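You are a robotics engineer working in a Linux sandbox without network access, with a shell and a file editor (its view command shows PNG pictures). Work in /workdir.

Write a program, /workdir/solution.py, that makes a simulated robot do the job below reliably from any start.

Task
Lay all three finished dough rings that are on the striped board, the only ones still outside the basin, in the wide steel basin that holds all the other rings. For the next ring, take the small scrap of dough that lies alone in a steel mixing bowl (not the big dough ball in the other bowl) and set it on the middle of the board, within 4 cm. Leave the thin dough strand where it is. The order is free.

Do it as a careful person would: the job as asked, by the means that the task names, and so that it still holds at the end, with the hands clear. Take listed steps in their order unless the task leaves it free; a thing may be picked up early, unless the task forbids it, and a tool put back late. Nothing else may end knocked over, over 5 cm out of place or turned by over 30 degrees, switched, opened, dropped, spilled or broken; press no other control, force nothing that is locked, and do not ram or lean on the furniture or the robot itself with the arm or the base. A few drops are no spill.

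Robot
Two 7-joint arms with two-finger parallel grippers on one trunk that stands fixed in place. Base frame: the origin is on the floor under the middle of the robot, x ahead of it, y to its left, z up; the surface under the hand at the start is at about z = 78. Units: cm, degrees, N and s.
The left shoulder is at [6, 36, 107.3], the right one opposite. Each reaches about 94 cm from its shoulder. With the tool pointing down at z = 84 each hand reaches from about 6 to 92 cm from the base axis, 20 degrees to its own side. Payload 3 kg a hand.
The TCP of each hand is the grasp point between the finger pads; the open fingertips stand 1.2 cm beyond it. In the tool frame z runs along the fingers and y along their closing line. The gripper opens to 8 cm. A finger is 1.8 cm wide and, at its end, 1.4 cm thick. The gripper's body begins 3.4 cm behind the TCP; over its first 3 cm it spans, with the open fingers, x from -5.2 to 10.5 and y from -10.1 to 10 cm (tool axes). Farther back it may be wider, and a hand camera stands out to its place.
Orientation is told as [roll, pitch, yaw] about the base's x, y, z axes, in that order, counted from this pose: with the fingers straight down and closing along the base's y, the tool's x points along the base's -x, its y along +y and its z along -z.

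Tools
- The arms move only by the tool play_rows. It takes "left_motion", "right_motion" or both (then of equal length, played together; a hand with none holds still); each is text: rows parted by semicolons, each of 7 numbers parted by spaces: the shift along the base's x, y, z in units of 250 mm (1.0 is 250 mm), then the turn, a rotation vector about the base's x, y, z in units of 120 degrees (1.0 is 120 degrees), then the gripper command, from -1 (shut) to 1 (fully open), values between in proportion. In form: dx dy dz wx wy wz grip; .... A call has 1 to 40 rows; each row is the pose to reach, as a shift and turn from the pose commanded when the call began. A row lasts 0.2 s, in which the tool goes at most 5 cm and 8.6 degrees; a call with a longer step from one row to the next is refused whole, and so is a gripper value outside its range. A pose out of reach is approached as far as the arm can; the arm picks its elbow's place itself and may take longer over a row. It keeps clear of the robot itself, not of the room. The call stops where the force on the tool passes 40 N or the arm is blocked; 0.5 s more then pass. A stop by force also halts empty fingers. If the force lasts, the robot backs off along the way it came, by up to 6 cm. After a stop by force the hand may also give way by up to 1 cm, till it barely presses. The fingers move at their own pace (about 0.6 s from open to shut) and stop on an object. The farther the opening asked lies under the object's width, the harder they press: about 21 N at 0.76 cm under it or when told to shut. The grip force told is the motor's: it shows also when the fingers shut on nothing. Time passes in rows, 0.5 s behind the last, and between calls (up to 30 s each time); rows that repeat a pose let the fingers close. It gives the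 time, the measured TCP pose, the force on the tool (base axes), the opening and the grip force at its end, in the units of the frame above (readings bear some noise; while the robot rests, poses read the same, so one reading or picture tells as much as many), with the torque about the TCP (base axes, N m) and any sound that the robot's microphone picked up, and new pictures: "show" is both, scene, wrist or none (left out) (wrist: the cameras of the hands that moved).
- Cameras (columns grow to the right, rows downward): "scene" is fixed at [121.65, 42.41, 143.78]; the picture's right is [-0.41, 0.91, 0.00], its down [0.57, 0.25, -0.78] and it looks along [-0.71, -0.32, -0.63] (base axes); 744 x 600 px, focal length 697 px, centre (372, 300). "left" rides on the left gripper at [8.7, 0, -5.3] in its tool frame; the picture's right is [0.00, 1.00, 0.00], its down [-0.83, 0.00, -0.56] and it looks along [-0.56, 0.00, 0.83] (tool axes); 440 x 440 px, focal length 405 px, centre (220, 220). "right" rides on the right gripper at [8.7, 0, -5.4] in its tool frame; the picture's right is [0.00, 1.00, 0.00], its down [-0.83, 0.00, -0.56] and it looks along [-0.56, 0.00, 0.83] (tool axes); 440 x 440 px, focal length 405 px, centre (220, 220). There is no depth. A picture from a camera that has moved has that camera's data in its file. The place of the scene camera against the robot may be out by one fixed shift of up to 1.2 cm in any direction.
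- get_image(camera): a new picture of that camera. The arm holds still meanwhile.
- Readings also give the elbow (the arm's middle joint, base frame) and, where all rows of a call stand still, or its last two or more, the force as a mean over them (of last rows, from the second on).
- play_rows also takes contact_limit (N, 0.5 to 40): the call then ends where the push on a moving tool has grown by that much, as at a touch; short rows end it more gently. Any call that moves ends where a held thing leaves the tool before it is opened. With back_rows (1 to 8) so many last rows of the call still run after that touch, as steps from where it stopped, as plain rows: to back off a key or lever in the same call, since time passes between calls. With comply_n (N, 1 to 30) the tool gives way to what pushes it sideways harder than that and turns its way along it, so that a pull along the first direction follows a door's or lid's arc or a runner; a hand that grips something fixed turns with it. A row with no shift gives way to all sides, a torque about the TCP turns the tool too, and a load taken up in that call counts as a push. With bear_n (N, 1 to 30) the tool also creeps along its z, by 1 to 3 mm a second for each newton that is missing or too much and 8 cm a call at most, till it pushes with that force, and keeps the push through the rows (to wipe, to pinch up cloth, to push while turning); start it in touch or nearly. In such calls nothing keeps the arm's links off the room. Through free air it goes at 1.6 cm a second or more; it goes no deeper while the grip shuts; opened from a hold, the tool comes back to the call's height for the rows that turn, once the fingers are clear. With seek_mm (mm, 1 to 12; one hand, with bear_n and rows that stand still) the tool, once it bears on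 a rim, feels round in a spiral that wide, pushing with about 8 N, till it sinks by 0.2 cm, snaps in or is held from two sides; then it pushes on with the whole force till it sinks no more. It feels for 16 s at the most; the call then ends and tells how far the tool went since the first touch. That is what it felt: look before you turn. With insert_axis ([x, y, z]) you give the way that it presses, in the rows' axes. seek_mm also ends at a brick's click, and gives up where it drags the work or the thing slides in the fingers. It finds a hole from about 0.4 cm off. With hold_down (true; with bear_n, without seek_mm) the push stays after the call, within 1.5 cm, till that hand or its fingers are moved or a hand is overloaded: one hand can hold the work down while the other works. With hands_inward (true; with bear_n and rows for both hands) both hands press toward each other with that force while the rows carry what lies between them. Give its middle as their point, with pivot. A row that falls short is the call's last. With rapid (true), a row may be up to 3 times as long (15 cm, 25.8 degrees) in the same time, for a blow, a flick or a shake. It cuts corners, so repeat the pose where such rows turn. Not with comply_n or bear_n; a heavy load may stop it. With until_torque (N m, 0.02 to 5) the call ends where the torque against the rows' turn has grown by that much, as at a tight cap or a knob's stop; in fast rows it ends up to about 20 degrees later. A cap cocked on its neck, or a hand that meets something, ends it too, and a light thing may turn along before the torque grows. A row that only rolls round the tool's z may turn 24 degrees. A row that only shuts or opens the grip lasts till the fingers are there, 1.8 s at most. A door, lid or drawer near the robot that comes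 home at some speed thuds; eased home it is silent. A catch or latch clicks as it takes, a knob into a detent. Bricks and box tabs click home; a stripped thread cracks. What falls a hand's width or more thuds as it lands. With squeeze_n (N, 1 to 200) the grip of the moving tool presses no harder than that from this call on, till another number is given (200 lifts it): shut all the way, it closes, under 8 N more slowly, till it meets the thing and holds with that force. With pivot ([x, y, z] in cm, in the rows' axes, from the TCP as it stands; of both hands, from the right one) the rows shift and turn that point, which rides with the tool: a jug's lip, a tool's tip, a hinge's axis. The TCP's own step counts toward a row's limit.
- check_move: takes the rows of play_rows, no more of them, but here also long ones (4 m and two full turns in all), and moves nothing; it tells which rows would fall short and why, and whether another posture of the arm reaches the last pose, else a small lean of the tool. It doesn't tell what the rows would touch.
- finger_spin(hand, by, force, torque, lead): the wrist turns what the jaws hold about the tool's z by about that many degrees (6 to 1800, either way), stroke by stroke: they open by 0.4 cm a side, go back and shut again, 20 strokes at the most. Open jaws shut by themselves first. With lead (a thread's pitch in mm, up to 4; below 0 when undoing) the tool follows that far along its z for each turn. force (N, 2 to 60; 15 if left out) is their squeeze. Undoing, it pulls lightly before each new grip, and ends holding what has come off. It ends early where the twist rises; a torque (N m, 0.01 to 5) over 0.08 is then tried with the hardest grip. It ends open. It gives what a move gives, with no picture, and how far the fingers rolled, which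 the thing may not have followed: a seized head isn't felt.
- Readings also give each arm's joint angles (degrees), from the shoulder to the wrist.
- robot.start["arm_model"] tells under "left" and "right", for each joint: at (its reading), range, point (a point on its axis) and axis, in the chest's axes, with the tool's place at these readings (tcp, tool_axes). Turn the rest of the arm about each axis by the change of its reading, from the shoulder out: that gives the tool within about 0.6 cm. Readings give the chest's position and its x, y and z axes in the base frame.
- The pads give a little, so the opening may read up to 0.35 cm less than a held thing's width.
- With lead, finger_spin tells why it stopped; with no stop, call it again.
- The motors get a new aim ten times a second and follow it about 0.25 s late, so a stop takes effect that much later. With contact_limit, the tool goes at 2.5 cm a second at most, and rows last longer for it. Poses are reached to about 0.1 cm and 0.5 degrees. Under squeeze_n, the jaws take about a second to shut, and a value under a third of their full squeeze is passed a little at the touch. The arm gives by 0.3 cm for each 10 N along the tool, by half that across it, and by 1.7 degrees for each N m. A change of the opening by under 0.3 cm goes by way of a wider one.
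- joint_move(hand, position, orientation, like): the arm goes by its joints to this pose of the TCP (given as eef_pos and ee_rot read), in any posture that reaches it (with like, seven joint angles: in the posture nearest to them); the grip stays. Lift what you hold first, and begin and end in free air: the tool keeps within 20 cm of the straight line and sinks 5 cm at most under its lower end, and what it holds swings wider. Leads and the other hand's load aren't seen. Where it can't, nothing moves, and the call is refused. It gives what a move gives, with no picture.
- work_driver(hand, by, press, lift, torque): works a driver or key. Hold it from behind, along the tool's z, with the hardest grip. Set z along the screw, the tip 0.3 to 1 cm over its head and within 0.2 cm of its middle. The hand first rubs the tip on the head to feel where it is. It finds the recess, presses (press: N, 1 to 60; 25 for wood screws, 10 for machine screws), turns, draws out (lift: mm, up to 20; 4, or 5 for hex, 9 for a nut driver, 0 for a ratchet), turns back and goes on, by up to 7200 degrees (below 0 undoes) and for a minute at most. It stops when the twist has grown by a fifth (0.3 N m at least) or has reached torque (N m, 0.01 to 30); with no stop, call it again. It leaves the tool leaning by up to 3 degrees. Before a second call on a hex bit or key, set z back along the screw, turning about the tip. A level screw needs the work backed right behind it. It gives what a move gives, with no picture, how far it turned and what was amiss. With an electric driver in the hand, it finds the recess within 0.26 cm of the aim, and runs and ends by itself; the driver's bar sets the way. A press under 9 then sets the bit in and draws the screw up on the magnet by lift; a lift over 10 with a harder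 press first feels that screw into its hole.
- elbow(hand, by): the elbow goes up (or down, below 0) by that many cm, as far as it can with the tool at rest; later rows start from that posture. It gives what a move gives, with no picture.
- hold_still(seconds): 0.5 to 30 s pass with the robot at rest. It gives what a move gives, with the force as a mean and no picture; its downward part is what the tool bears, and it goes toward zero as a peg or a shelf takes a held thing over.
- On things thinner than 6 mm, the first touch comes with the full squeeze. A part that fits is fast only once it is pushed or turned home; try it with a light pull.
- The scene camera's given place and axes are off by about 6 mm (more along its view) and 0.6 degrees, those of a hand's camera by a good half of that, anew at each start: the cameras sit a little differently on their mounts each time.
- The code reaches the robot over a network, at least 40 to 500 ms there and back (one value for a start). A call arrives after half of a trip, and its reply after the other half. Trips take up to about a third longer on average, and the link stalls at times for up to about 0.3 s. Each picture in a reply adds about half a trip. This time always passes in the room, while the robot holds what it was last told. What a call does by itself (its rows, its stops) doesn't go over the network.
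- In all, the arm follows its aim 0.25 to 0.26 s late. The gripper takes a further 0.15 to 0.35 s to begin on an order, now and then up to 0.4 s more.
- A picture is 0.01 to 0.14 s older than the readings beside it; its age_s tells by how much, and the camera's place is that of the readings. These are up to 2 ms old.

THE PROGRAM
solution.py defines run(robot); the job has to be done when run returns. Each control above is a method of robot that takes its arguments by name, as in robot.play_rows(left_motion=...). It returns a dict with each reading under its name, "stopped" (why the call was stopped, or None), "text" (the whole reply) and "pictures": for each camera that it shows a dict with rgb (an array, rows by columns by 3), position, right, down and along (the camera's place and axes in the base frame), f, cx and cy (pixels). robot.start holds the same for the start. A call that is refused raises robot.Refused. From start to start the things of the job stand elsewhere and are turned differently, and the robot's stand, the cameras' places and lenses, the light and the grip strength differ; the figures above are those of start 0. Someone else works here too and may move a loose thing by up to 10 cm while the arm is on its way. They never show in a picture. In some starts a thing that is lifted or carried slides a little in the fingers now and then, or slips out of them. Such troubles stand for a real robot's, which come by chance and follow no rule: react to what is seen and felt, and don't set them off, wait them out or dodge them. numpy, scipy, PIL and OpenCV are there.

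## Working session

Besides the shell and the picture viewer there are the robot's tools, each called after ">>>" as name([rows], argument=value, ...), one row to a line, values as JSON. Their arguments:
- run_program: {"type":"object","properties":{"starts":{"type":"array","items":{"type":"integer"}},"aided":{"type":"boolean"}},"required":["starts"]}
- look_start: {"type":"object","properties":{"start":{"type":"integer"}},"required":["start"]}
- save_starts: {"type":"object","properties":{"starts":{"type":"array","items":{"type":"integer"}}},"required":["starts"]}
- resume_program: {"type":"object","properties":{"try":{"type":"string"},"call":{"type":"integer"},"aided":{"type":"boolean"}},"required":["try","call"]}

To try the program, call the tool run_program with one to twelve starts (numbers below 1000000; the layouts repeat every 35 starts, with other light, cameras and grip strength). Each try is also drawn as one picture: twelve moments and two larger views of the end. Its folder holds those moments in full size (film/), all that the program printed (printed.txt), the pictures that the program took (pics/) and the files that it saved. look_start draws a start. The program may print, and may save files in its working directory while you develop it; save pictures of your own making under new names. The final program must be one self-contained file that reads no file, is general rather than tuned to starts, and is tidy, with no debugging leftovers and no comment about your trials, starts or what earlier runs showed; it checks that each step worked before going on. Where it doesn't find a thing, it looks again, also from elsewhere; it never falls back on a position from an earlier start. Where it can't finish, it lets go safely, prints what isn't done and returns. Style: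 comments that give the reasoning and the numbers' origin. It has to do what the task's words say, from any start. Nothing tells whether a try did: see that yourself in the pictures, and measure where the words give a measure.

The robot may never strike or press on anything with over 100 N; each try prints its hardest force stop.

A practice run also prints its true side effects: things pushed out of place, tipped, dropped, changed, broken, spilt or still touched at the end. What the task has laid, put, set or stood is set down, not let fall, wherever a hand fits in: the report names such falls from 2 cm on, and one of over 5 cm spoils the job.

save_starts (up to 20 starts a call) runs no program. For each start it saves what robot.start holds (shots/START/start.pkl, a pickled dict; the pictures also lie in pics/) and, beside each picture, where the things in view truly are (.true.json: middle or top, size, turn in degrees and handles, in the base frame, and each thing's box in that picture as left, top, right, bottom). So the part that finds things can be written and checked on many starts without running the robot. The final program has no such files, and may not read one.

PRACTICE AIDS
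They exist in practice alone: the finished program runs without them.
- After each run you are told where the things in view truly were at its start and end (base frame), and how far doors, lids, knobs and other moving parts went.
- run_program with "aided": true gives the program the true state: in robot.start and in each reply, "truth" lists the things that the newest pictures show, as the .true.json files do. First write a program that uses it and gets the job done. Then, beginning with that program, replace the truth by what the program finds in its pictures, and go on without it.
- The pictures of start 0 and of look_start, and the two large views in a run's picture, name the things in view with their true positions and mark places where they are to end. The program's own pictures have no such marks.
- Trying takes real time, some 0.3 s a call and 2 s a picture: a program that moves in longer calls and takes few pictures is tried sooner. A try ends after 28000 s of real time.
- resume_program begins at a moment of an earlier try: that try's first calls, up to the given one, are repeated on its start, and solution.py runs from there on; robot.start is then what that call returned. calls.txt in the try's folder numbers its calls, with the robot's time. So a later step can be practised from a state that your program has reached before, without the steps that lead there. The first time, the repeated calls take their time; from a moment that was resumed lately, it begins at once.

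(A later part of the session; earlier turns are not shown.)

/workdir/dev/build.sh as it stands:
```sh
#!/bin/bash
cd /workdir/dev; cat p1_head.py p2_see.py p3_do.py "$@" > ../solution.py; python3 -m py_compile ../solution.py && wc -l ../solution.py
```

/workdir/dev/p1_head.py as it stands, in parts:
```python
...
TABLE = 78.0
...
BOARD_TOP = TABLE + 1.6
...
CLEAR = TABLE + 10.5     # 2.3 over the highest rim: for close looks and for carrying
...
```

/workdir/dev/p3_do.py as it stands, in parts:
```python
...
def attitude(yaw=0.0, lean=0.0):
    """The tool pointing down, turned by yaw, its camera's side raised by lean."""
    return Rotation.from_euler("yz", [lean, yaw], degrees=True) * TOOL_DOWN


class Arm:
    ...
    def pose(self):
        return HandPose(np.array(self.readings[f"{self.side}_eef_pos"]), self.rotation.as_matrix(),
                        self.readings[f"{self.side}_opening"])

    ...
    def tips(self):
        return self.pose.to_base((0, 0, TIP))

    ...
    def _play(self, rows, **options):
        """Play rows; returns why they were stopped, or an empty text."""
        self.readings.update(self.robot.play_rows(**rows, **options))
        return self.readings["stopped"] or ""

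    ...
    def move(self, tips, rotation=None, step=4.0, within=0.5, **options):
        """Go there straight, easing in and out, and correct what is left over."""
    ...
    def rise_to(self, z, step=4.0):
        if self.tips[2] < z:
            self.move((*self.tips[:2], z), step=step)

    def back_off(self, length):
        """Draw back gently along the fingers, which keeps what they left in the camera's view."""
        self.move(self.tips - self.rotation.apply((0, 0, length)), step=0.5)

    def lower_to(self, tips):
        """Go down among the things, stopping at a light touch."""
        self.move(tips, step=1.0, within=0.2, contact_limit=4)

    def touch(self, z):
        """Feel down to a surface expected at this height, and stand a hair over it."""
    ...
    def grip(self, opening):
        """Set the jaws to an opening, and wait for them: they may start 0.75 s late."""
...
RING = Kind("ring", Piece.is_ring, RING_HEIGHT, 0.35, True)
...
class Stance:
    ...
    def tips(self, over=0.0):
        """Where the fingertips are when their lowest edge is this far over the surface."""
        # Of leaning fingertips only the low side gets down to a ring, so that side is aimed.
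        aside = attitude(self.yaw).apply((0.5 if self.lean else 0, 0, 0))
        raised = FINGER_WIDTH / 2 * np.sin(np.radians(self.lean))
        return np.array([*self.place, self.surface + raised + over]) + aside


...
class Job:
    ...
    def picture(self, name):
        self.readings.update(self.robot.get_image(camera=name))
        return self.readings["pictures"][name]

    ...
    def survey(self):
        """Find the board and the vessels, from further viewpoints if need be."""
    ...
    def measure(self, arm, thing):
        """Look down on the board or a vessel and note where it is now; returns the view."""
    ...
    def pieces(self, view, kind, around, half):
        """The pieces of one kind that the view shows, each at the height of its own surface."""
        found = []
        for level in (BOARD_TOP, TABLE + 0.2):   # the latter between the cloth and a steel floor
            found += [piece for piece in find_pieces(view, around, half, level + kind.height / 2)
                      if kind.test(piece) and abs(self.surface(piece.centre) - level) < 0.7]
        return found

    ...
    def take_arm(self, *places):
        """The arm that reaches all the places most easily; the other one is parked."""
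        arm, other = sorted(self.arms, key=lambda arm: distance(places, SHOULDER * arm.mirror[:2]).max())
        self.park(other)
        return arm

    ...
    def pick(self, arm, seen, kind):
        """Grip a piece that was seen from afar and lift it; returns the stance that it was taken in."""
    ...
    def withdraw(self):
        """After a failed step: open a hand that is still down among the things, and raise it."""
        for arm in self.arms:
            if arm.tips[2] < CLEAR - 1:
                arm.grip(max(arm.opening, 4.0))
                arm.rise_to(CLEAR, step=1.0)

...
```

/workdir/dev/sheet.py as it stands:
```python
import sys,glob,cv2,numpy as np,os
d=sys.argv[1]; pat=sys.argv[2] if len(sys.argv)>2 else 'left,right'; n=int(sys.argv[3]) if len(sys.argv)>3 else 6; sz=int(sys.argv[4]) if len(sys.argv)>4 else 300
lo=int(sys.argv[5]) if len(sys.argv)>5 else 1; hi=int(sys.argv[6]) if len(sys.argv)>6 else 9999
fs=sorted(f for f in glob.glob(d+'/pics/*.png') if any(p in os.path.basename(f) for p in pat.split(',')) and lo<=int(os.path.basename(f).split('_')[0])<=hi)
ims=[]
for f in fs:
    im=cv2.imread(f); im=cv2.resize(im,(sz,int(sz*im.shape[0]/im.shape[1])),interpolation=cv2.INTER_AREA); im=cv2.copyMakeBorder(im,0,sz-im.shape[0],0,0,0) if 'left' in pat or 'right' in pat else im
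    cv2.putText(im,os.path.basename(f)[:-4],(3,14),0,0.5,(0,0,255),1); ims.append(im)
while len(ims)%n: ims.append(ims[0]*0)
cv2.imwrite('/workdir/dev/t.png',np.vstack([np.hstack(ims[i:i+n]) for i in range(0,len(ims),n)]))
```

>>> run_program(starts=[30,34,2], aided=true)

```text
start 30: the program ran to its end; ended at 685 s after 264 calls; force stops 0; side effects: none; picture: runs/025_start30/film.png
truly, at the start (base frame, cm): dough scrap middle [71.2, 23.1, 79.2]; striped board top [44.0, 18.0, 79.6], turned 90.0 degrees; dough ring middle [42.0, 9.0, 79.8]; basin top [68.7, -17.5, 78.4], turned 90.0 degrees; dough ring middle [49.0, 12.0, 79.8]; dough ring middle [38.0, 14.0, 79.8]; wide steel basin middle [68.7, -17.5, 82.0], turned 90.0 degrees; steel mixing bowl middle [56.0, 47.5, 82.1], turned 90.0 degrees; dough ring middle [66.7, -26.4, 78.6]; dough ring middle [66.1, -28.8, 78.6]; dough ball middle [56.5, 47.0, 80.5]; hanging ring middle [44.3, 1.5, 78.5], turned to -0.4 degrees (shut -1.0, open 100.0); dough ring middle [66.6, -31.3, 78.6]; dough ring middle [69.4, -26.8, 78.6]; dough ring middle [68.6, -29.2, 78.6]; dough strand middle [38.9, 27.0, 79.8]
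truly, at the end (base frame, cm): dough scrap middle [71.2, 23.1, 79.2]; striped board top [44.0, 18.0, 79.6], turned 90.0 degrees; dough ring middle [41.9, 8.5, 80.0]; basin top [68.7, -17.5, 78.4], turned 90.0 degrees; dough ring middle [49.2, 11.5, 79.9]; dough ring middle [37.8, 15.0, 79.8]; striped board middle [44.0, 17.7, 78.8], turned 90.0 degrees; hanging ring middle [44.3, 1.5, 78.5], turned to -0.4 degrees (shut -1.0, open 100.0); dough strand middle [38.9, 27.0, 79.8]; steel mixing bowl middle [71.0, 23.0, 82.1], turned 90.0 degrees; dough ring middle [67.7, -3.5, 78.6]; dough ring middle [70.1, -4.0, 78.6]; dough ring middle [68.8, -5.9, 78.6]; dough ring middle [72.6, -3.9, 78.6]; dough ring middle [71.7, -6.0, 78.6]; dough ring middle [74.9, -4.8, 78.6]
truly, parts that move: hanging ring turns from -1 (shut) to 100 (open) degrees: -0.4 at the start, -0.4 to -0.2 on the way, -0.4 at the end

start 34: the program ran to its end; ended at 605 s after 244 calls; force stops 0; side effects: none; picture: runs/025_start34/film.png
truly, at the start (base frame, cm): dough scrap middle [71.2, 23.1, 79.2]; striped board top [44.0, 18.0, 79.6], turned 90.0 degrees; dough ring middle [42.0, 9.0, 79.8]; basin top [68.7, -17.5, 78.4], turned 90.0 degrees; dough ring middle [49.0, 12.0, 79.8]; dough ring middle [38.0, 14.0, 79.8]; steel mixing bowl middle [71.0, 23.0, 82.1], turned 90.0 degrees; steel mixing bowl middle [56.0, 47.5, 82.1], turned 90.0 degrees; wide steel basin middle [68.7, -17.5, 82.0], turned 90.0 degrees; dough ball middle [56.5, 47.0, 80.5]; striped board middle [44.0, 17.7, 78.8], turned 90.0 degrees; dough ring middle [66.7, -26.4, 78.6]; dough ring middle [66.1, -28.8, 78.6]; dough ring middle [69.4, -26.8, 78.6]; dough ring middle [66.6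, -31.3, 78.6]; dough ring middle [68.6, -29.2, 78.6]
truly, at the end (base frame, cm): dough scrap middle [71.2, 23.1, 79.2]; striped board top [44.0, 18.0, 79.6], turned 90.0 degrees; dough ring middle [40.9, 8.8, 79.8]; basin top [68.7, -17.5, 78.4], turned 90.0 degrees; dough ring middle [49.3, 12.3, 80.0]; dough ring middle [38.3, 15.7, 79.8]; striped board middle [44.0, 17.7, 78.8], turned 90.0 degrees; hanging ring middle [44.3, 1.5, 78.5], turned to -0.4 degrees (shut -1.0, open 100.0); dough strand middle [38.9, 27.0, 79.8]; steel mixing bowl middle [71.0, 23.0, 82.1], turned 90.0 degrees; dough ring middle [67.7, -3.5, 78.6]; dough ring middle [70.1, -4.0, 78.6]; dough ring middle [68.8, -5.9, 78.6]; dough ring middle [72.6, -3.9, 78.6]; dough ring middle [71.7, -6.0, 78.6]; dough ring middle [74.9, -4.8, 78.6]
truly, parts that move: hanging ring turns from -1 (shut) to 100 (open) degrees: -0.4 at the start, -0.4 to -0.2 on the way, -0.4 at the end

start 2: the program ran to its end; ended at 627 s after 260 calls; force stops 0; side effects: none; picture: runs/025_start2/film.png
truly, at the start (base frame, cm): dough scrap middle [71.2, 18.1, 79.2]; striped board top [44.0, 13.0, 79.6], turned 90.0 degrees; dough ring middle [42.0, 4.0, 79.8]; basin top [68.7, -22.5, 78.4], turned 90.0 degrees; dough ring middle [49.0, 7.0, 79.8]; dough ring middle [38.0, 9.0, 79.8]; steel mixing bowl middle [71.0, 18.0, 82.1], turned 90.0 degrees; steel mixing bowl middle [56.0, 42.5, 82.1], turned 90.0 degrees; hanging ring middle [44.3, -3.5, 78.5], turned to -0.4 degrees (shut -1.0, open 100.0); wide steel basin middle [68.7, -22.5, 82.0], turned 90.0 degrees; dough ball middle [56.5, 42.0, 80.5]; striped board middle [44.0, 12.7, 78.8], turned 90.0 degrees; dough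 ring middle [67.7, -8.6, 78.6]; dough ring middle [68.8, -10.9, 78.6]; dough ring middle [66.7, -31.4, 78.6]; dough strand middle [38.9, 22.0, 79.8]
truly, at the end (base frame, cm): dough scrap middle [71.2, 18.1, 79.2]; striped board top [44.0, 13.0, 79.6], turned 90.0 degrees; dough ring middle [43.6, 5.9, 79.9]; basin top [68.7, -22.5, 78.4], turned 90.0 degrees; dough ring middle [49.3, 6.5, 79.9]; dough ring middle [38.8, 9.3, 80.0]; striped board middle [44.0, 12.7, 78.8], turned 90.0 degrees; hanging ring middle [44.3, -3.5, 78.5], turned to -0.4 degrees (shut -1.0, open 100.0); dough strand middle [38.9, 22.0, 79.8]; steel mixing bowl middle [71.0, 18.0, 82.1], turned 90.0 degrees; dough ring middle [67.7, -8.6, 78.6]; dough ring middle [70.1, -9.0, 78.6]; dough ring middle [68.8, -10.9, 78.6]; dough ring middle [72.6, -8.9, 78.6]; dough ring middle [71.7, -11.0, 78.6]; dough ring middle [74.9, -9.8, 78.6]
truly, parts that move: hanging ring turns from -1 (shut) to 100 (open) degrees: -0.4 at the start, -0.4 to -0.2 on the way, -0.4 at the end
```

```bash
cd /workdir; for s in 30 34 2; do echo == $s; awk '{gsub(/\[|\]/," "); if ($1=="ERR"||$1=="CLING") print; else printf "%s:%s/%s z%s y%s | ", $1,$3,$5,$11,$13}' runs/025_start$s/log.txt; echo; done
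```

```text
== 30
1:0.35/0 z0.20 y0.5 | 2:0.35/20 z0.20 y0.02 | 3:0.6/0 z0.20 y0.97 | 4:0.6/20 z0.20 y0.02 | 5:0.35/20 z0.20 y-0.36 | 6:0.6/0 z0.20 y0.15 | 7:0.6/20 z0.30 y0.02 | 8:0.35/0 z0.20 y0.03 | 9:0.6/0 z0.20 y-0.1 | 10:0.6/20 z0.20 y0.02 | 11:0.35/0 z0.20 y-0.32 | 12:0.35/20 z0.20 y0.02 | 13:0.6/20 z0.40 y-0.14 | 14:0.35/0 z0.40 y0.01 | 15:0.35/20 z0.40 y0.01 | 16:0.6/0 z0.40 y0.04 | 17:0.35/0 z0.20 y-0.04 | 18:0.35/20 z0.20 y-0.02 | 19:0.6/0 z0.20 y-0.44 | 20:0.6/20 z0.20 y0.01 | 21:0.35/20 z0.20 y-0.01 | 22:0.6/0 z0.30 y-0.02 | 23:0.6/20 z0.30 y0. | 24:0.35/0 z0.30 y0.01 | 
== 34
1:0.35/0 z0.20 y0.32 | 2:0.35/20 z0.20 y0.05 | 3:0.6/0 z0.20 y-0.31 | 4:0.6/20 z0.20 y0.3 | 5:0.35/20 z0.60 y0.97 | 6:0.6/0 z0.20 y-0.46 | 7:0.6/20 z0.20 y0.47 | 8:0.35/0 z0.20 y0.31 | 9:0.6/0 z0.20 y0.05 | 10:0.6/20 z0.20 y0.01 | 11:0.35/0 z0.20 y-0.01 | 12:0.35/20 z0.20 y-0.35 | 13:0.6/20 z0.20 y-0.04 | 14:0.35/0 z0.20 y-0.28 | 15:0.35/20 z0.20 y0.05 | 16:0.6/0 z0.20 y-0.31 | 17:0.35/0 z0.20 y-0.21 | 18:0.35/20 z0.20 y0.38 | 19:0.6/0 z0.20 y-0.1 | 20:0.6/20 z0.20 y0.02 | 21:0.35/20 z0.40 y0.12 | 22:0.6/0 z0.40 y-0.31 | 23:0.6/20 z0.50 y-0.28 | 24:0.35/0 z0.40 y0.37 | 
== 2
1:0.35/0 z0.20 y0.35 | 2:0.35/20 z0.20 y-0.09 | 3:0.6/0 z0.20 y0.33 | 4:0.6/20 z0.20 y0.13 | 5:0.35/20 z0.20 y0.33 | 6:0.6/0 z0.30 y0.15 | 7:0.6/20 z0.40 y-1.08 | 8:0.35/0 z0.40 y0.46 | 9:0.6/0 z0.50 y-1.07 | 10:0.6/20 z0.30 y0.03 | 11:0.35/0 z0.30 y0.14 | 12:0.35/20 z0.30 y-0.4 | 13:0.6/20 z0.70 y1.14 | 14:0.35/0 z0.30 y-0.17 | 15:0.35/20 z0.30 y0. | 16:0.6/0 z0.50 y1.13 | 17:0.35/0 z0.20 y0.02 | 18:0.35/20 z0.20 y0.46 | 19:0.6/0 z0.20 y-0.4 | 20:0.6/20 z0.20 y-0.43 | 21:0.35/20 z0.20 y0.19 | 22:0.6/0 z0.30 y0.02 | 23:0.6/20 z0.40 y0. | 24:0.35/0 z0.30 y-0.15 | 
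```

```bash
cd /workdir/dev; cat > exp7.py <<'E'

np.set_printoptions(precision=2,suppress=True,linewidth=200)
def log(*a):
    with open('log.txt','a') as f: print(*a,file=f)
def where(job,arm,tag):
    job.picture(arm.side)
    T=[np.array(t['centre']) for t in job.readings['truth'] if t['name']=='dough ring' and 'centre' in t]
    t=min(T,key=lambda c:np.linalg.norm(c-arm.tips)) if T else np.zeros(3)
    rel=(t-arm.tips)@arm.pose.axes
    log(f'  {tag}: over board {t[2]-BOARD_TOP:.2f} rel',rel,'op',arm.pose.opening)
    return t,rel
def make_cling(job,arm,sign):
    """ring is held; returns True if it lies flat between the pads"""
    p=np.array([*job.board.centre+(0,-3),TABLE+24])
    arm.rise_to(CLEAR); arm.move(p,attitude())
    arm.move(p,Rotation.from_euler('x',sign*112,degrees=True)*attitude())
    arm.grip(arm.opening+1.2)
    t,rel=where(job,arm,'tipped')
    if np.linalg.norm(rel)>3 or rel[2]>-0.6: return False
    arm.grip(0.8); arm.grip(0.38)
    arm.move(p,attitude())
    return True
def run(robot):
    job=Job(robot); job.survey(); R=job.readings
    arm=job.take_arm(job.board.centre,job.basin.centre)
    rings=job.pieces(job.measure(arm,job.board),RING,job.board.centre,24)
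    for k,ring in enumerate(rings):
        try:
            log('ring',k)
            job.grips=0; job.pick(arm,ring,RING)
            if not make_cling(job,arm,1):
                arm.move(arm.tips,attitude()); continue
            spot=job.board.centre+(4*k-1,2)
            arm.move((*spot,BOARD_TOP+3)); arm.lower_to((*spot,BOARD_TOP+1)); arm.touch(BOARD_TOP)
            where(job,arm,'down')
            arm.grip(3.7); arm.back_off(2.95)
            t,rel=where(job,arm,'opened')
            for m in 'YY':
                if t[2]-BOARD_TOP<2: break
                arm.lower_to((*spot,BOARD_TOP+1)); arm.touch(BOARD_TOP)
                arm.move(arm.tips+np.sign(rel[1])*2.5*arm.pose.axes[:,1],step=.25,within=.2)
                arm.back_off(2.95)
                t,rel=where(job,arm,m)
        except Exception as e: log('ERR',repr(e)); arm.rise_to(CLEAR); arm.move(arm.tips,attitude())
    arm.rise_to(CLEAR)
E
./build.sh exp7.py
```

```text
1024 ../solution.py
```

>>> run_program(starts=[2], aided=true)

```text
start 2: the program ran to its end; ended at 268 s after 165 calls; force stops 0; side effects: ring is still touched; ring is still touched; picture: runs/026_start2/film.png
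truly, at the start (base frame, cm): dough scrap middle [71.2, 18.1, 79.2]; striped board top [44.0, 13.0, 79.6], turned 90.0 degrees; dough ring middle [42.0, 4.0, 79.8]; basin top [68.7, -22.5, 78.4], turned 90.0 degrees; dough ring middle [49.0, 7.0, 79.8]; dough ring middle [38.0, 9.0, 79.8]; steel mixing bowl middle [71.0, 18.0, 82.1], turned 90.0 degrees; steel mixing bowl middle [56.0, 42.5, 82.1], turned 90.0 degrees; hanging ring middle [44.3, -3.5, 78.5], turned to -0.4 degrees (shut -1.0, open 100.0); wide steel basin middle [68.7, -22.5, 82.0], turned 90.0 degrees; dough ball middle [56.5, 42.0, 80.5]; striped board middle [44.0, 12.7, 78.8], turned 90.0 degrees; dough ring middle [67.7, -8.6, 78.6]; dough ring middle [68.8, -10.9, 78.6]; dough ring middle [66.7, -31.4, 78.6]; dough strand middle [38.9, 22.0, 79.8]
truly, at the end (base frame, cm): dough scrap middle [71.2, 18.1, 79.2]; striped board top [44.0, 13.0, 79.6], turned 90.0 degrees; dough ring middle [53.9, 6.9, 79.9]; basin top [68.7, -22.5, 78.4], turned 90.0 degrees; dough ring middle [51.1, 10.4, 90.7]; dough ring middle [50.8, 10.7, 89.5]; striped board middle [44.0, 12.7, 78.8], turned 90.0 degrees; dough strand middle [38.9, 22.0, 79.8]; hanging ring middle [44.3, -3.5, 78.5], turned to -0.4 degrees (shut -1.0, open 100.0); steel mixing bowl middle [71.0, 18.0, 82.1], turned 90.0 degrees; dough ring middle [67.7, -8.6, 78.6]; dough ring middle [70.1, -9.0, 78.6]; dough ring middle [68.8, -10.9, 78.6]; steel mixing bowl middle [56.0, 42.5, 82.1], turned 90.0 degrees; dough ball middle [56.5, 42.0, 80.5]; dough ring middle [72.6, -8.9, 78.6]
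truly, parts that move: hanging ring turns from -1 (shut) to 100 (open) degrees: -0.4 at the start, -0.4 to -0.2 on the way, -0.4 at the end
```

```bash
cd /workdir; cat runs/026_start2/log.txt
```

```text
ring 0
  tipped: over board 20.80 rel [-0.3  -1.41 -1.09] op 3.29
  down: over board 1.30 rel [-0.27 -0.03 -1.03] op 0.39
  opened: over board 4.30 rel [-0.33 -1.59 -1.07] op 3.67
  Y: over board 4.20 rel [-0.29 -1.65 -1.11] op 3.7
  Y: over board 4.10 rel [-0.25 -1.65 -1.05] op 3.7
ring 1
  tipped: over board 20.70 rel [-0.27 -1.46 -1.02] op 3.32
  down: over board 1.30 rel [-0.24  0.03 -1.02] op 0.36
  opened: over board 4.10 rel [-0.26 -1.69 -0.98] op 3.77
  Y: over board 4.20 rel [-0.18 -1.66 -1.06] op 3.77
  Y: over board 4.20 rel [-0.27 -1.66 -1.07] op 3.78
ring 2
  tipped: over board 20.50 rel [-0.27 -1.55 -1.01] op 3.45
  down: over board 1.20 rel [-0.22 -0.04 -1.  ] op 0.4
  opened: over board 4.00 rel [-0.17 -1.65 -0.98] op 3.7
  Y: over board 3.90 rel [-0.19 -1.71 -0.97] op 3.73
  Y: over board 4.20 rel [-0.22 -1.66 -1.02] op 3.73
```

```bash
cd /workdir/dev; python3 - <<'E'
s=open('exp7.py').read()
head=s[:s.index('def run(robot):')]
body='''
def rows(arm,pts,grips=None,**k):
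    txt='; '.join(' '.join(f'{v:.5f}' for v in (*np.divide(p[:3],25),*np.divide(p[3:] if len(p)>3 else (0,0,0),120),arm.opening/4-1)) for p in pts)
    s=arm._play({arm.side+'_motion':txt},**k)
    if s: log('   stop',s[:100])
def method(job,arm,m,spot,sign):
    arm.move((*spot,BOARD_TOP+3),attitude()); arm.lower_to((*spot,BOARD_TOP+1))
    if m=='shakeY': rows(arm,[(0,y,0) for y in (4,-4,4,-4,4,4,-4,-4,4,4,0,0)],rapid=True)
    if m=='shakeZ': rows(arm,[(0,0,z) for z in (6,0,6,0,8,8,0,0,8,8,0,0)],rapid=True)
    if m=='pinch':
        for o in (.3,.15):
            arm.grip(o); arm.grip(3.7)
    if m=='Ybear':
        arm.touch(BOARD_TOP); rows(arm,[(0,0,0)]*3+[(0,sign*y,0) for y in np.linspace(.2,3,15)],bear_n=3)
    if m=='Xbear':
        arm.touch(BOARD_TOP); rows(arm,[(0,0,0)]*3+[(x,sign*x*.3,0) for x in np.linspace(.2,4,20)],bear_n=3)
    if m=='twist':
        arm.touch(BOARD_TOP); rows(arm,[(0,0,0)]*3+[(0,0,0,0,0,a) for a in np.linspace(6,60,10)],bear_n=3)
    if m=='down':
        p=np.array([*spot,TABLE+14]); arm.move(p); arm.grip(8)
        for a in (30,50): 
            arm.move(p,Rotation.from_euler('x',sign*a,degrees=True)*attitude())
        arm.move(p,attitude()); arm.grip(3.7)
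    else: arm.back_off(2.95)
def run(robot):
    job=Job(robot); job.survey(); R=job.readings
    arm=job.take_arm(job.board.centre,job.basin.centre)
    rings=job.pieces(job.measure(arm,job.board),RING,job.board.centre,24)
    order=['shakeY','shakeZ','pinch','Ybear','Xbear','twist','down']
    for k,ring in enumerate(rings):
        try:
            log('ring',k)
            job.grips=0; job.pick(arm,ring,RING)
            if not make_cling(job,arm,1):
                arm.move(arm.tips,attitude()); continue
            spot=job.board.centre+(1,1)
            arm.move((*spot,BOARD_TOP+3)); arm.lower_to((*spot,BOARD_TOP+1))
            arm.grip(3.7); arm.back_off(2.95)
            t,rel=where(job,arm,'opened')
            for m in list(order):
                if t[2]-BOARD_TOP<2: break
                method(job,arm,m,spot,np.sign(rel[1]))
                t,rel=where(job,arm,m)
                order.append(order.pop(0))
            if t[2]-BOARD_TOP>2: break
        except Exception as e: log('ERR',repr(e)); break
    arm.rise_to(CLEAR)
'''
open('exp8.py','w').write(head+body)
E
./build.sh exp8.py
```

```text
1048 ../solution.py
```

>>> run_program(starts=[2], aided=true)

```text
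start 2: the program ran to its end; ended at 243 s after 153 calls; force stops 0; side effects: ring is still touched; picture: runs/027_start2/film.png
truly, at the start (base frame, cm): dough scrap middle [71.2, 18.1, 79.2]; striped board top [44.0, 13.0, 79.6], turned 90.0 degrees; dough ring middle [42.0, 4.0, 79.8]; basin top [68.7, -22.5, 78.4], turned 90.0 degrees; dough ring middle [49.0, 7.0, 79.8]; dough ring middle [38.0, 9.0, 79.8]; steel mixing bowl middle [71.0, 18.0, 82.1], turned 90.0 degrees; steel mixing bowl middle [56.0, 42.5, 82.1], turned 90.0 degrees; hanging ring middle [44.3, -3.5, 78.5], turned to -0.4 degrees (shut -1.0, open 100.0); wide steel basin middle [68.7, -22.5, 82.0], turned 90.0 degrees; dough ball middle [56.5, 42.0, 80.5]; striped board middle [44.0, 12.7, 78.8], turned 90.0 degrees; dough ring middle [67.7, -8.6, 78.6]; dough ring middle [68.8, -10.9, 78.6]; dough ring middle [66.7, -31.4, 78.6]; dough strand middle [38.9, 22.0, 79.8]
truly, at the end (base frame, cm): dough scrap middle [71.2, 18.1, 79.2]; striped board top [44.2, 13.1, 79.6], turned 90.0 degrees; dough ring middle [49.3, 5.5, 88.0]; basin top [68.7, -22.5, 78.4], turned 90.0 degrees; dough ring middle [49.3, 7.3, 79.8]; dough ring middle [50.4, 15.9, 80.0]; striped board middle [44.2, 12.7, 78.8], turned 90.0 degrees; hanging ring middle [44.5, -3.4, 78.5], turned to -0.4 degrees (shut -1.0, open 100.0); dough strand middle [39.1, 22.1, 79.8]; steel mixing bowl middle [71.0, 18.0, 82.1], turned 90.0 degrees; dough ring middle [67.7, -8.6, 78.6]; dough ring middle [70.1, -9.0, 78.6]; dough ring middle [68.8, -10.9, 78.6]; dough ring middle [72.6, -8.9, 78.6]; dough ring middle [71.7, -11.0, 78.6]; dough ring middle [74.9, -9.8, 78.6]
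truly, parts that move: hanging ring turns from -1 (shut) to 100 (open) degrees: -0.4 at the start, -0.4 to -0.2 on the way, -0.4 at the end
```

```bash
cd /workdir; cat runs/027_start2/log.txt
```

```text
ring 0
  tipped: over board 20.50 rel [-0.28 -1.44 -1.14] op 3.28
  opened: over board 5.10 rel [-0.19 -1.67 -1.08] op 3.72
  shakeY: over board 5.20 rel [-0.25 -1.65 -1.09] op 3.72
  shakeZ: over board 5.00 rel [-0.3  -1.58 -1.03] op 3.72
  pinch: over board 5.00 rel [-0.82  1.75 -0.85] op 3.7
  Ybear: over board 3.70 rel [-0.83  1.96 -0.89] op 3.7
  Xbear: over board 0.40 rel [-1.86  0.92  2.43] op 3.71
ring 1
  tipped: over board 20.70 rel [ 0.03 -1.39 -1.18] op 3.28
  opened: over board 5.10 rel [ 0.05 -1.86 -1.26] op 3.75
  twist: over board 4.20 rel [ 0.03 -2.04 -1.37] op 3.75
  down: over board 13.80 rel [ 0.   -2.03 -1.29] op 3.75
  shakeY: over board 1.90 rel [-0.88 -2.25  1.93] op 3.75
ring 2
ERR Trouble('the ring did not come up with the hand')
```

```bash
cd /workdir; python3 dev/sheet.py runs/027_start2 right 6 250 30 400
```

```text
(no output)
```

View /workdir/dev/t.png

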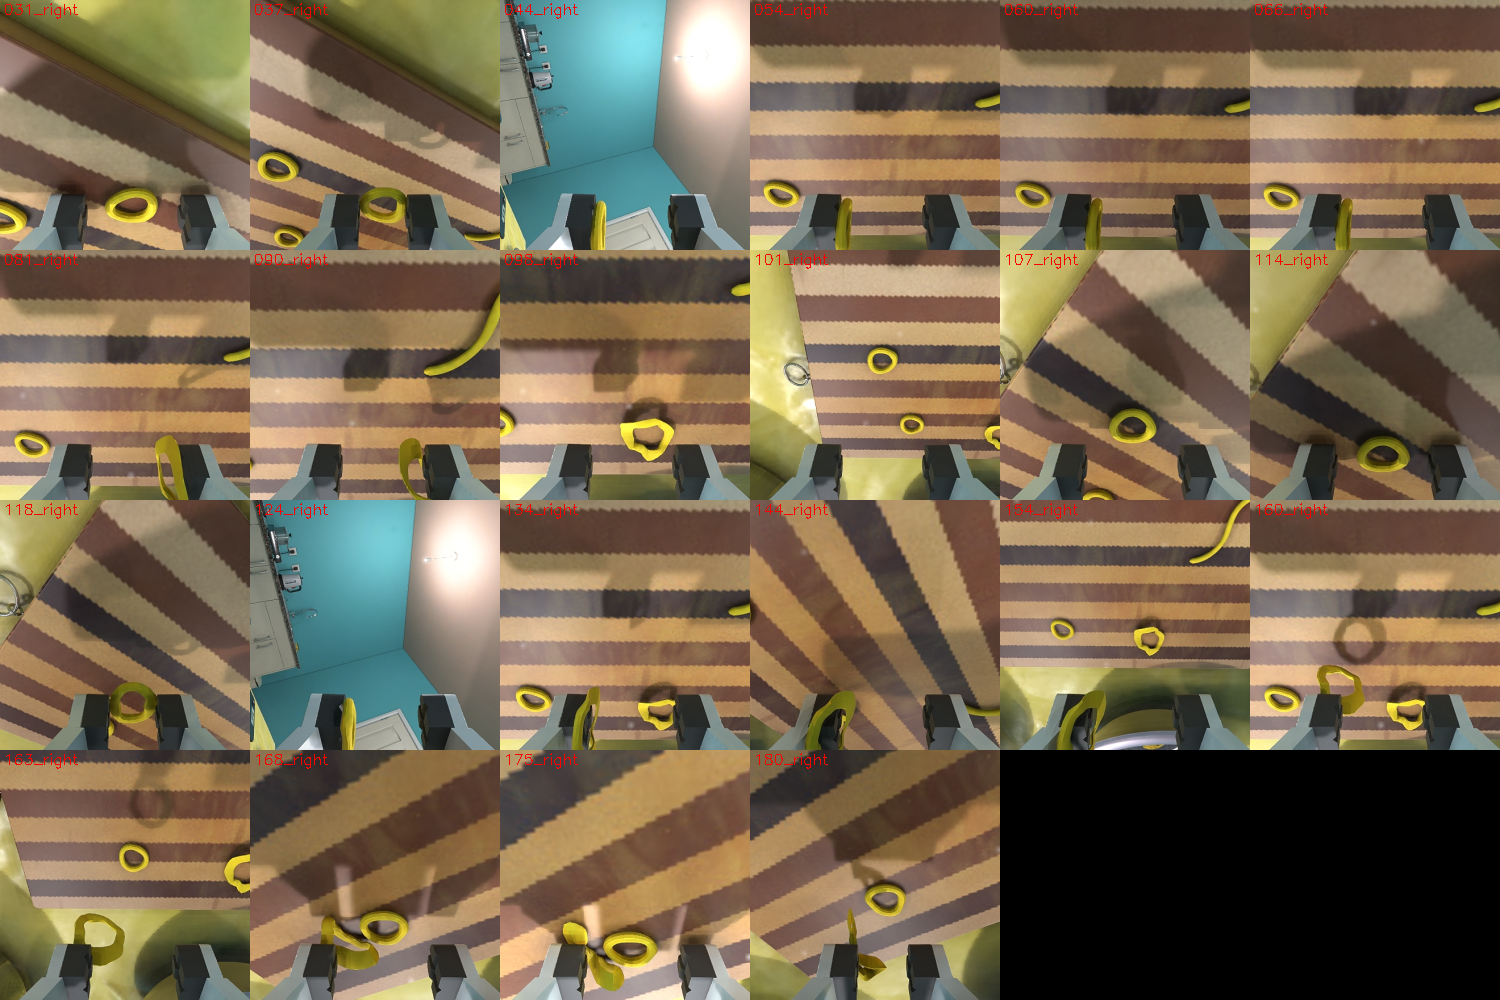

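```bash
cd /workdir/dev; python3 - <<'E'
s=open('exp8.py').read()
s=s.replace("    arm.grip(0.8); arm.grip(0.38)\n","")
s=s.replace("order=['shakeY','shakeZ','pinch','Ybear','Xbear','twist','down']","order=['Ybear','Xbear','Xback','Zig','Yin']; n=int(abs(R['left_contact_force'][0])*10)%5; order=order[n:]+order[:n]")
s=s.replace("    if m=='twist':","""    if m=='Xback':
        arm.touch(BOARD_TOP); rows(arm,[(0,0,0)]*3+[(-x,sign*x,0) for x in np.linspace(.2,3,15)],bear_n=3)
    if m=='Zig':
        arm.touch(BOARD_TOP); rows(arm,[(0,0,0)]*3+[(1.5*np.sin(y*2*np.pi/2),sign*y,0) for y in np.linspace(.1,3,36)],bear_n=3)
    if m=='Yin':
        arm.touch(BOARD_TOP); rows(arm,[(0,0,0)]*3+[(0,-sign*y,0) for y in np.linspace(.2,2,10)],bear_n=3)
    if m=='twist':""")
s=s.replace("spot=job.board.centre+(1,1)","spot=job.board.centre+((4,3),(-2,2),(0,-7))[k]")
s=s.replace("if t[2]-BOARD_TOP<2: break","if t[2]-BOARD_TOP<1.3: break").replace("if t[2]-BOARD_TOP>2: break","if t[2]-BOARD_TOP>1.3: break")
open('exp9.py','w').write(s)
E
./build.sh exp9.py
```

```text
1053 ../solution.py
```

>>> run_program(starts=[2,30], aided=true)

```text
start 2: the program ran to its end; ended at 139 s after 84 calls; force stops 1, the hardest at 40 N; side effects: ring is still touched; picture: runs/028_start2/film.png
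truly, at the start (base frame, cm): dough scrap middle [71.2, 18.1, 79.2]; striped board top [44.0, 13.0, 79.6], turned 90.0 degrees; dough ring middle [42.0, 4.0, 79.8]; basin top [68.7, -22.5, 78.4], turned 90.0 degrees; dough ring middle [49.0, 7.0, 79.8]; dough ring middle [38.0, 9.0, 79.8]; steel mixing bowl middle [71.0, 18.0, 82.1], turned 90.0 degrees; steel mixing bowl middle [56.0, 42.5, 82.1], turned 90.0 degrees; hanging ring middle [44.3, -3.5, 78.5], turned to -0.4 degrees (shut -1.0, open 100.0); wide steel basin middle [68.7, -22.5, 82.0], turned 90.0 degrees; dough ball middle [56.5, 42.0, 80.5]; striped board middle [44.0, 12.7, 78.8], turned 90.0 degrees; dough ring middle [67.7, -8.6, 78.6]; dough ring middle [68.8, -10.9, 78.6]; dough ring middle [66.7, -31.4, 78.6]; dough strand middle [38.9, 22.0, 79.8]
truly, at the end (base frame, cm): dough scrap middle [71.2, 18.1, 79.2]; striped board top [44.1, 13.0, 79.6], turned 90.0 degrees; dough ring middle [42.1, 4.0, 79.8]; basin top [68.7, -22.5, 78.4], turned 90.0 degrees; dough ring middle [49.1, 7.0, 79.8]; dough ring middle [47.6, 12.0, 89.6]; striped board middle [44.1, 12.7, 78.8], turned 90.0 degrees; dough strand middle [39.1, 22.0, 79.8]; hanging ring middle [44.3, -3.5, 78.5], turned to -0.4 degrees (shut -1.0, open 100.0); steel mixing bowl middle [71.0, 18.0, 82.1], turned 90.0 degrees; steel mixing bowl middle [56.0, 42.5, 82.1], turned 90.0 degrees; dough ball middle [56.5, 42.0, 80.5]; dough ring middle [67.7, -8.6, 78.6]; dough ring middle [70.1, -9.0, 78.6]; dough ring middle [68.8, -10.9, 78.6]; dough ring middle [72.6, -8.9, 78.6]
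truly, parts that move: hanging ring turns from -1 (shut) to 100 (open) degrees: -0.4 at the start, -0.4 to -0.2 on the way, -0.4 at the end

start 30: the program ran to its end; ended at 49 s after 28 calls; force stops 0; side effects: none; picture: runs/028_start30/film.png
truly, at the start (base frame, cm): dough scrap middle [71.2, 23.1, 79.2]; striped board top [44.0, 18.0, 79.6], turned 90.0 degrees; dough ring middle [42.0, 9.0, 79.8]; basin top [68.7, -17.5, 78.4], turned 90.0 degrees; dough ring middle [49.0, 12.0, 79.8]; dough ring middle [38.0, 14.0, 79.8]; wide steel basin middle [68.7, -17.5, 82.0], turned 90.0 degrees; steel mixing bowl middle [56.0, 47.5, 82.1], turned 90.0 degrees; dough ring middle [66.7, -26.4, 78.6]; dough ring middle [66.1, -28.8, 78.6]; dough ball middle [56.5, 47.0, 80.5]; hanging ring middle [44.3, 1.5, 78.5], turned to -0.4 degrees (shut -1.0, open 100.0); dough ring middle [66.6, -31.3, 78.6]; dough ring middle [69.4, -26.8, 78.6]; dough ring middle [68.6, -29.2, 78.6]; dough strand middle [38.9, 27.0, 79.8]
truly, at the end (base frame, cm): dough scrap middle [71.2, 23.1, 79.2]; striped board top [44.0, 18.0, 79.6], turned 90.0 degrees; dough ring middle [42.0, 9.0, 79.8]; basin top [68.7, -17.5, 78.4], turned 90.0 degrees; dough ring middle [49.0, 12.0, 79.8]; dough ring middle [38.0, 14.1, 79.8]; striped board middle [44.0, 17.7, 78.8], turned 90.0 degrees; dough strand middle [38.9, 27.0, 79.8]; hanging ring middle [44.3, 1.5, 78.5], turned to -0.4 degrees (shut -1.0, open 100.0); steel mixing bowl middle [71.0, 23.0, 82.1], turned 90.0 degrees; dough ring middle [67.7, -3.5, 78.6]; dough ring middle [68.8, -5.9, 78.6]; dough ring middle [70.1, -4.0, 78.6]; steel mixing bowl middle [56.0, 47.5, 82.1], turned 90.0 degrees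; dough ball middle [56.5, 47.0, 80.5]; dough ring middle [72.6, -3.9, 78.6]
truly, parts that move: hanging ring turns from -1 (shut) to 100 (open) degrees: -0.4 at the start, -0.4 to -0.2 on the way, -0.4 at the end
```

```bash
cd /workdir; cat runs/028_start*/log.txt
```

```text
ring 0
  tipped: over board 20.70 rel [-0.27 -1.49 -1.12] op 3.31
  opened: over board 5.10 rel [-0.23 -1.62 -1.22] op 3.68
  Yin: over board 4.20 rel [-0.19 -1.65 -1.17] op 3.7
  Ybear: over board 4.00 rel [-0.28 -1.72 -1.16] op 3.7
  Xbear: over board 4.10 rel [-0.2  -1.64 -1.11] op 3.7
  Xback: over board 4.00 rel [-0.2  -1.65 -1.14] op 3.7
   stop stopped in row 28 (right hand): the force on the tool passed its limit at 40 N (the readings are fro
  Zig: over board 4.20 rel [-0.27 -1.62 -1.21] op 3.7
ring 0
ERR Trouble('the ring did not come up with the hand')
```

```bash
cd /workdir/dev; python3 - <<'E'
s=open('exp9.py').read()
head=s[:s.index('def rows(')].replace("t[2]-BOARD_TOP","t[2]-78.4").replace("job.board.centre+(0,-3),TABLE+24","job.basin.centre+(-8,0),TABLE+28")
body='''
def glide(arm,spot,z,side):
    arm.move((spot[0]-3,spot[1],z+2.4),step=1)
    try:
        arm.move((spot[0]-1,spot[1],z+.05),step=.3,within=.12,contact_limit=4)
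        log('    z',round(arm.tips[2]-z,2))
        arm.move((spot[0]+3,spot[1]+side,z+.05),step=.3,within=.3,contact_limit=4)
    except Trouble as e: log('    touched')
    log('    z',round(arm.tips[2]-z,2))
    arm.back_off(4.5)
def run(robot):
    job=Job(robot); job.survey(); R=job.readings
    arm=job.take_arm(job.board.centre,job.basin.centre); job.measure(arm,job.basin)
    k=0; z=None
    for _ in range(5):
        rings=job.pieces(job.measure(arm,job.board),RING,job.board.centre,24)
        if not rings or k==3: break
        try:
            log('ring',k)
            spot=job.basin.centre+(-3,(0,5,-5)[k])
            if z is None:
                arm.move((*spot,CLEAR)); arm.lower_to((*spot,79.6)); arm.touch(78.4); z=arm.tips[2]; log('floor',z)
            job.grips=0; job.pick(arm,rings[0],RING); k+=1
            if not make_cling(job,arm,(1,-1)[k%2]):
                arm.move(arm.tips,attitude()); continue
            arm.move((*spot,CLEAR)); arm.move((*spot,z+3)); arm.grip(3.7)
            t,rel=where(job,arm,'opened')
            for pinch in (0,.34,.27,.2,.12):
                if t[2]-78.4<1.6: break
                if pinch:
                    arm.grip(.9); arm.grip(pinch); arm.grip(3.7); where(job,arm,f'pinched {pinch}')
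                glide(arm,spot,z,0)
                t,rel=where(job,arm,f'glide')
            if t[2]-78.4>1.6: break
        except Trouble as e: log('ERR',repr(e)); job.withdraw()
    arm.rise_to(CLEAR)
'''
open('exp10.py','w').write(head+body)
E
./build.sh exp10.py
```

```text
1037 ../solution.py
```

>>> run_program(starts=[2,30], aided=true)

```text
start 2: the program ran to its end; ended at 396 s after 206 calls; force stops 0; side effects: ring is still touched; ring is still touched; picture: runs/029_start2/film.png
truly, at the start (base frame, cm): dough scrap middle [71.2, 18.1, 79.2]; striped board top [44.0, 13.0, 79.6], turned 90.0 degrees; dough ring middle [42.0, 4.0, 79.8]; basin top [68.7, -22.5, 78.4], turned 90.0 degrees; dough ring middle [49.0, 7.0, 79.8]; dough ring middle [38.0, 9.0, 79.8]; steel mixing bowl middle [71.0, 18.0, 82.1], turned 90.0 degrees; steel mixing bowl middle [56.0, 42.5, 82.1], turned 90.0 degrees; hanging ring middle [44.3, -3.5, 78.5], turned to -0.4 degrees (shut -1.0, open 100.0); wide steel basin middle [68.7, -22.5, 82.0], turned 90.0 degrees; dough ball middle [56.5, 42.0, 80.5]; striped board middle [44.0, 12.7, 78.8], turned 90.0 degrees; dough ring middle [67.7, -8.6, 78.6]; dough ring middle [68.8, -10.9, 78.6]; dough ring middle [66.7, -31.4, 78.6]; dough strand middle [38.9, 22.0, 79.8]
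truly, at the end (base frame, cm): dough scrap middle [71.2, 18.1, 79.2]; striped board top [44.0, 13.0, 79.6], turned 90.0 degrees; dough ring middle [68.5, -18.9, 78.7]; basin top [68.7, -22.5, 78.4], turned 90.0 degrees; dough ring middle [66.6, -29.3, 89.6]; dough ring middle [68.1, -24.3, 89.3]; wide steel basin middle [68.7, -22.5, 82.0], turned 90.0 degrees; dough ring middle [69.9, -29.7, 79.1]; dough ring middle [70.1, -32.2, 78.6]; dough ring middle [72.1, -30.9, 78.6]; dough ring middle [66.1, -33.8, 78.6]; dough ring middle [68.6, -34.2, 78.6]; dough ring middle [73.9, -29.7, 78.6]; dough ring middle [71.0, -33.9, 78.6]; dough ring middle [73.3, -32.9, 78.6]; dough ring middle [66.6, -36.3, 78.6]
truly, parts that move: hanging ring turns from -1 (shut) to 100 (open) degrees: -0.4 at the start, -0.4 to -0.2 on the way, -0.4 at the end

start 30: the program ran to its end; ended at 609 s after 292 calls; force stops 0; side effects: ring was pushed out of place; ring is still touched; ring is still touched; picture: runs/029_start30/film.png
truly, at the start (base frame, cm): dough scrap middle [71.2, 23.1, 79.2]; striped board top [44.0, 18.0, 79.6], turned 90.0 degrees; dough ring middle [42.0, 9.0, 79.8]; basin top [68.7, -17.5, 78.4], turned 90.0 degrees; dough ring middle [49.0, 12.0, 79.8]; dough ring middle [38.0, 14.0, 79.8]; wide steel basin middle [68.7, -17.5, 82.0], turned 90.0 degrees; steel mixing bowl middle [56.0, 47.5, 82.1], turned 90.0 degrees; dough ring middle [66.7, -26.4, 78.6]; dough ring middle [66.1, -28.8, 78.6]; dough ball middle [56.5, 47.0, 80.5]; hanging ring middle [44.3, 1.5, 78.5], turned to -0.4 degrees (shut -1.0, open 100.0); dough ring middle [66.6, -31.3, 78.6]; dough ring middle [69.4, -26.8, 78.6]; dough ring middle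 [68.6, -29.2, 78.6]; dough strand middle [38.9, 27.0, 79.8]
truly, at the end (base frame, cm): dough scrap middle [71.2, 23.1, 79.2]; striped board top [44.0, 18.0, 79.6], turned 90.0 degrees; dough ring middle [64.9, -12.7, 78.7]; basin top [68.7, -17.5, 78.4], turned 90.0 degrees; dough ring middle [69.4, -20.7, 89.3]; dough ring middle [71.2, -22.7, 78.8]; dough ring middle [69.8, -24.6, 88.9]; wide steel basin middle [68.7, -17.5, 82.0], turned 90.0 degrees; dough ring middle [72.1, -25.8, 78.6]; dough ring middle [70.0, -27.3, 78.6]; dough ring middle [73.9, -24.6, 78.6]; dough ring middle [66.1, -28.8, 78.6]; dough ring middle [68.6, -29.3, 78.6]; dough ring middle [71.1, -28.9, 78.6]; dough ring middle [73.3, -27.8, 78.6]; dough ring middle [75.9, -23.3, 78.6]
truly, parts that move: hanging ring turns from -1 (shut) to 100 (open) degrees: -0.4 at the start, -0.4 to -0.2 on the way, -0.4 at the end
```

```bash
cd /workdir; cat runs/029_start*/log.txt | tr '\n' '|' | sed 's/|ring/\nring/g; s/  */ /g; s/over board/h/g'
```

```text
ring 0|floor 78.52| tipped: h 1.20 rel [-6.79 24.82 -8.87] op 3.32
ring 1| tipped: h 26.00 rel [-0.12 -1.4 -1.13] op 3.3| opened: h 4.20 rel [-0.01 -1.61 -1.14] op 3.69| z 0.01| z 0.14| glide: h 5.90 rel [-0.05 -1.59 -1.17] op 3.69| pinched 0.34: h 5.90 rel [-0.05 -1.7 -1.18] op 3.7| z 0.04| z -0.08| glide: h 5.80 rel [-0.12 -1.67 -1.09] op 3.7| pinched 0.27: h 5.70 rel [-0.11 1.64 -0.99] op 3.68| z 0.01| touched| z -0.08| glide: h 5.80 rel [ 0.12 1.57 -1.26] op 3.68| pinched 0.2: h 5.80 rel [ 0.11 1.76 -1.27] op 3.71| z 0.03| z 0.15| glide: h 6.00 rel [ 0.12 1.68 -1.26] op 3.71| pinched 0.12: h 0.30 rel [-0.6 -0.92 4.43] op 3.69| z 0.03| z 0.17| glide: h 0.30 rel [ 0.28 -1.22 4.42] op 3.69
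ring 2| tipped: h 25.90 rel [-0.15 1.42 -1.14] op 3.39| opened: h 4.20 rel [-0.14 1.55 -1.26] op 3.7| z 0.01| z 0.05| glide: h 5.90 rel [-0.13 1.63 -1.22] op 3.7| pinched 0.34: h 5.80 rel [-0.13 1.62 -1.13] op 3.65| z 0.03| z 0.02| glide: h 5.70 rel [-0.08 1.55 -1.11] op 3.65| pinched 0.27: h 5.60 rel [-0.07 -1.65 -0.98] op 3.66| z 0.1| z 0.05| glide: h 5.90 rel [ 0.12 -1.92 -1.25] op 3.66| pinched 0.2: h 5.90 rel [ 0.13 -1.92 -1.25] op 3.72| z 0.04| z -0.01| glide: h 6.00 rel [ 0.19 -2.08 -1.43] op 3.72| pinched 0.12: h 5.80 rel [ 0.09 -1.88 -1.23] op 3.69| z 0.08| touched| z -0.06| glide: h 5.80 rel [ 0.4 -1.96 -1.12] op 3.69
ring 0|floor 78.52|ERR Trouble('the ring did not come up with the hand')
ring 0| tipped: h 25.70 rel [ 0.01 1.53 -1.19] op 3.52| opened: h 4.20 rel [-0. 1.54 -1.22] op 3.73| z -0.02| z 0.01| glide: h 5.90 rel [-0.01 1.56 -1.23] op 3.73| pinched 0.34: h 5.90 rel [-0.01 1.66 -1.25] op 3.73| z 0.1| z 0.12| glide: h 6.00 rel [ 0.05 1.62 -1.25] op 3.73| pinched 0.27: h 6.00 rel [ 0.02 -1.68 -1.29] op 3.71| touched| z -0.09| glide: h 6.20 rel [-0.11 -1.75 -1.47] op 3.71| pinched 0.2: h 6.10 rel [-0. -1.76 -1.39] op 3.7| z 0.03| z 0.07| glide: h 6.10 rel [-0.11 -1.83 -1.46] op 3.7| pinched 0.12: h 5.60 rel [ 0.59 -1.42 -0.97] op 3.69| z 0.12| z 0.04| glide: h 0.50 rel [ 1.39 -4.39 4.18] op 3.69
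ring 1| tipped: h 25.70 rel [-0.01 -1.39 -1.47] op 3.29| opened: h 4.60 rel [ 0.02 -1.62 -1.54] op 3.69| z 0.06| z 0.07| glide: h 6.20 rel [-0.02 -1.63 -1.53] op 3.69| pinched 0.34: h 6.10 rel [-0.12 1.97 -1.44] op 3.69| z 0.06| z -0.02| glide: h 6.20 rel [-0.04 1.98 -1.52] op 3.69| pinched 0.27: h 6.20 rel [-0.03 2.08 -1.53] op 3.7| z 0.07| z -0.03| glide: h 6.10 rel [-0.03 2.05 -1.54] op 3.7| pinched 0.2: h 6.00 rel [-0.03 2.06 -1.46] op 3.69| z 0.07| touched| z -0.04| glide: h 6.10 rel [-0.06 2.13 -1.47] op 3.69| pinched 0.12: h 5.90 rel [-0.05 -1.48 -1.28] op 3.69| z 0.04| z 0.03| glide: h 0.30 rel [ 3.89 -0.21 4.4 ] op 3.69
ring 2| tipped: h 25.90 rel [-0.02 1.46 -1.11] op 3.39| opened: h 4.30 rel [-0.06 1.62 -1.26] op 3.67| z 0.04| z 0.04| glide: h 5.90 rel [-0.04 1.57 -1.21] op 3.67| pinched 0.34: h 6.00 rel [-0.03 -1.73 -1.33] op 3.71| z 0.07| z 0.12| glide: h 6.10 rel [ 0. -1.71 -1.35] op 3.73| pinched 0.27: h 6.10 rel [-0.01 -1.71 -1.36] op 3.68| z 0.05| z 0.1| glide: h 6.20 rel [-0.07 -1.69 -1.41] op 3.68| pinched 0.2: h 6.10 rel [-0.08 1.91 -1.33] op 3.69| z -0.01| z 0.04| glide: h 5.90 rel [-0.02 2.15 -1.26] op 3.69| pinched 0.12: h 5.40 rel [-0.92 2.25 -0.77] op 3.71| z 0.09| z 0.05| glide: h 5.30 rel [-0.79 1.86 -0.75] op 3.71|
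```

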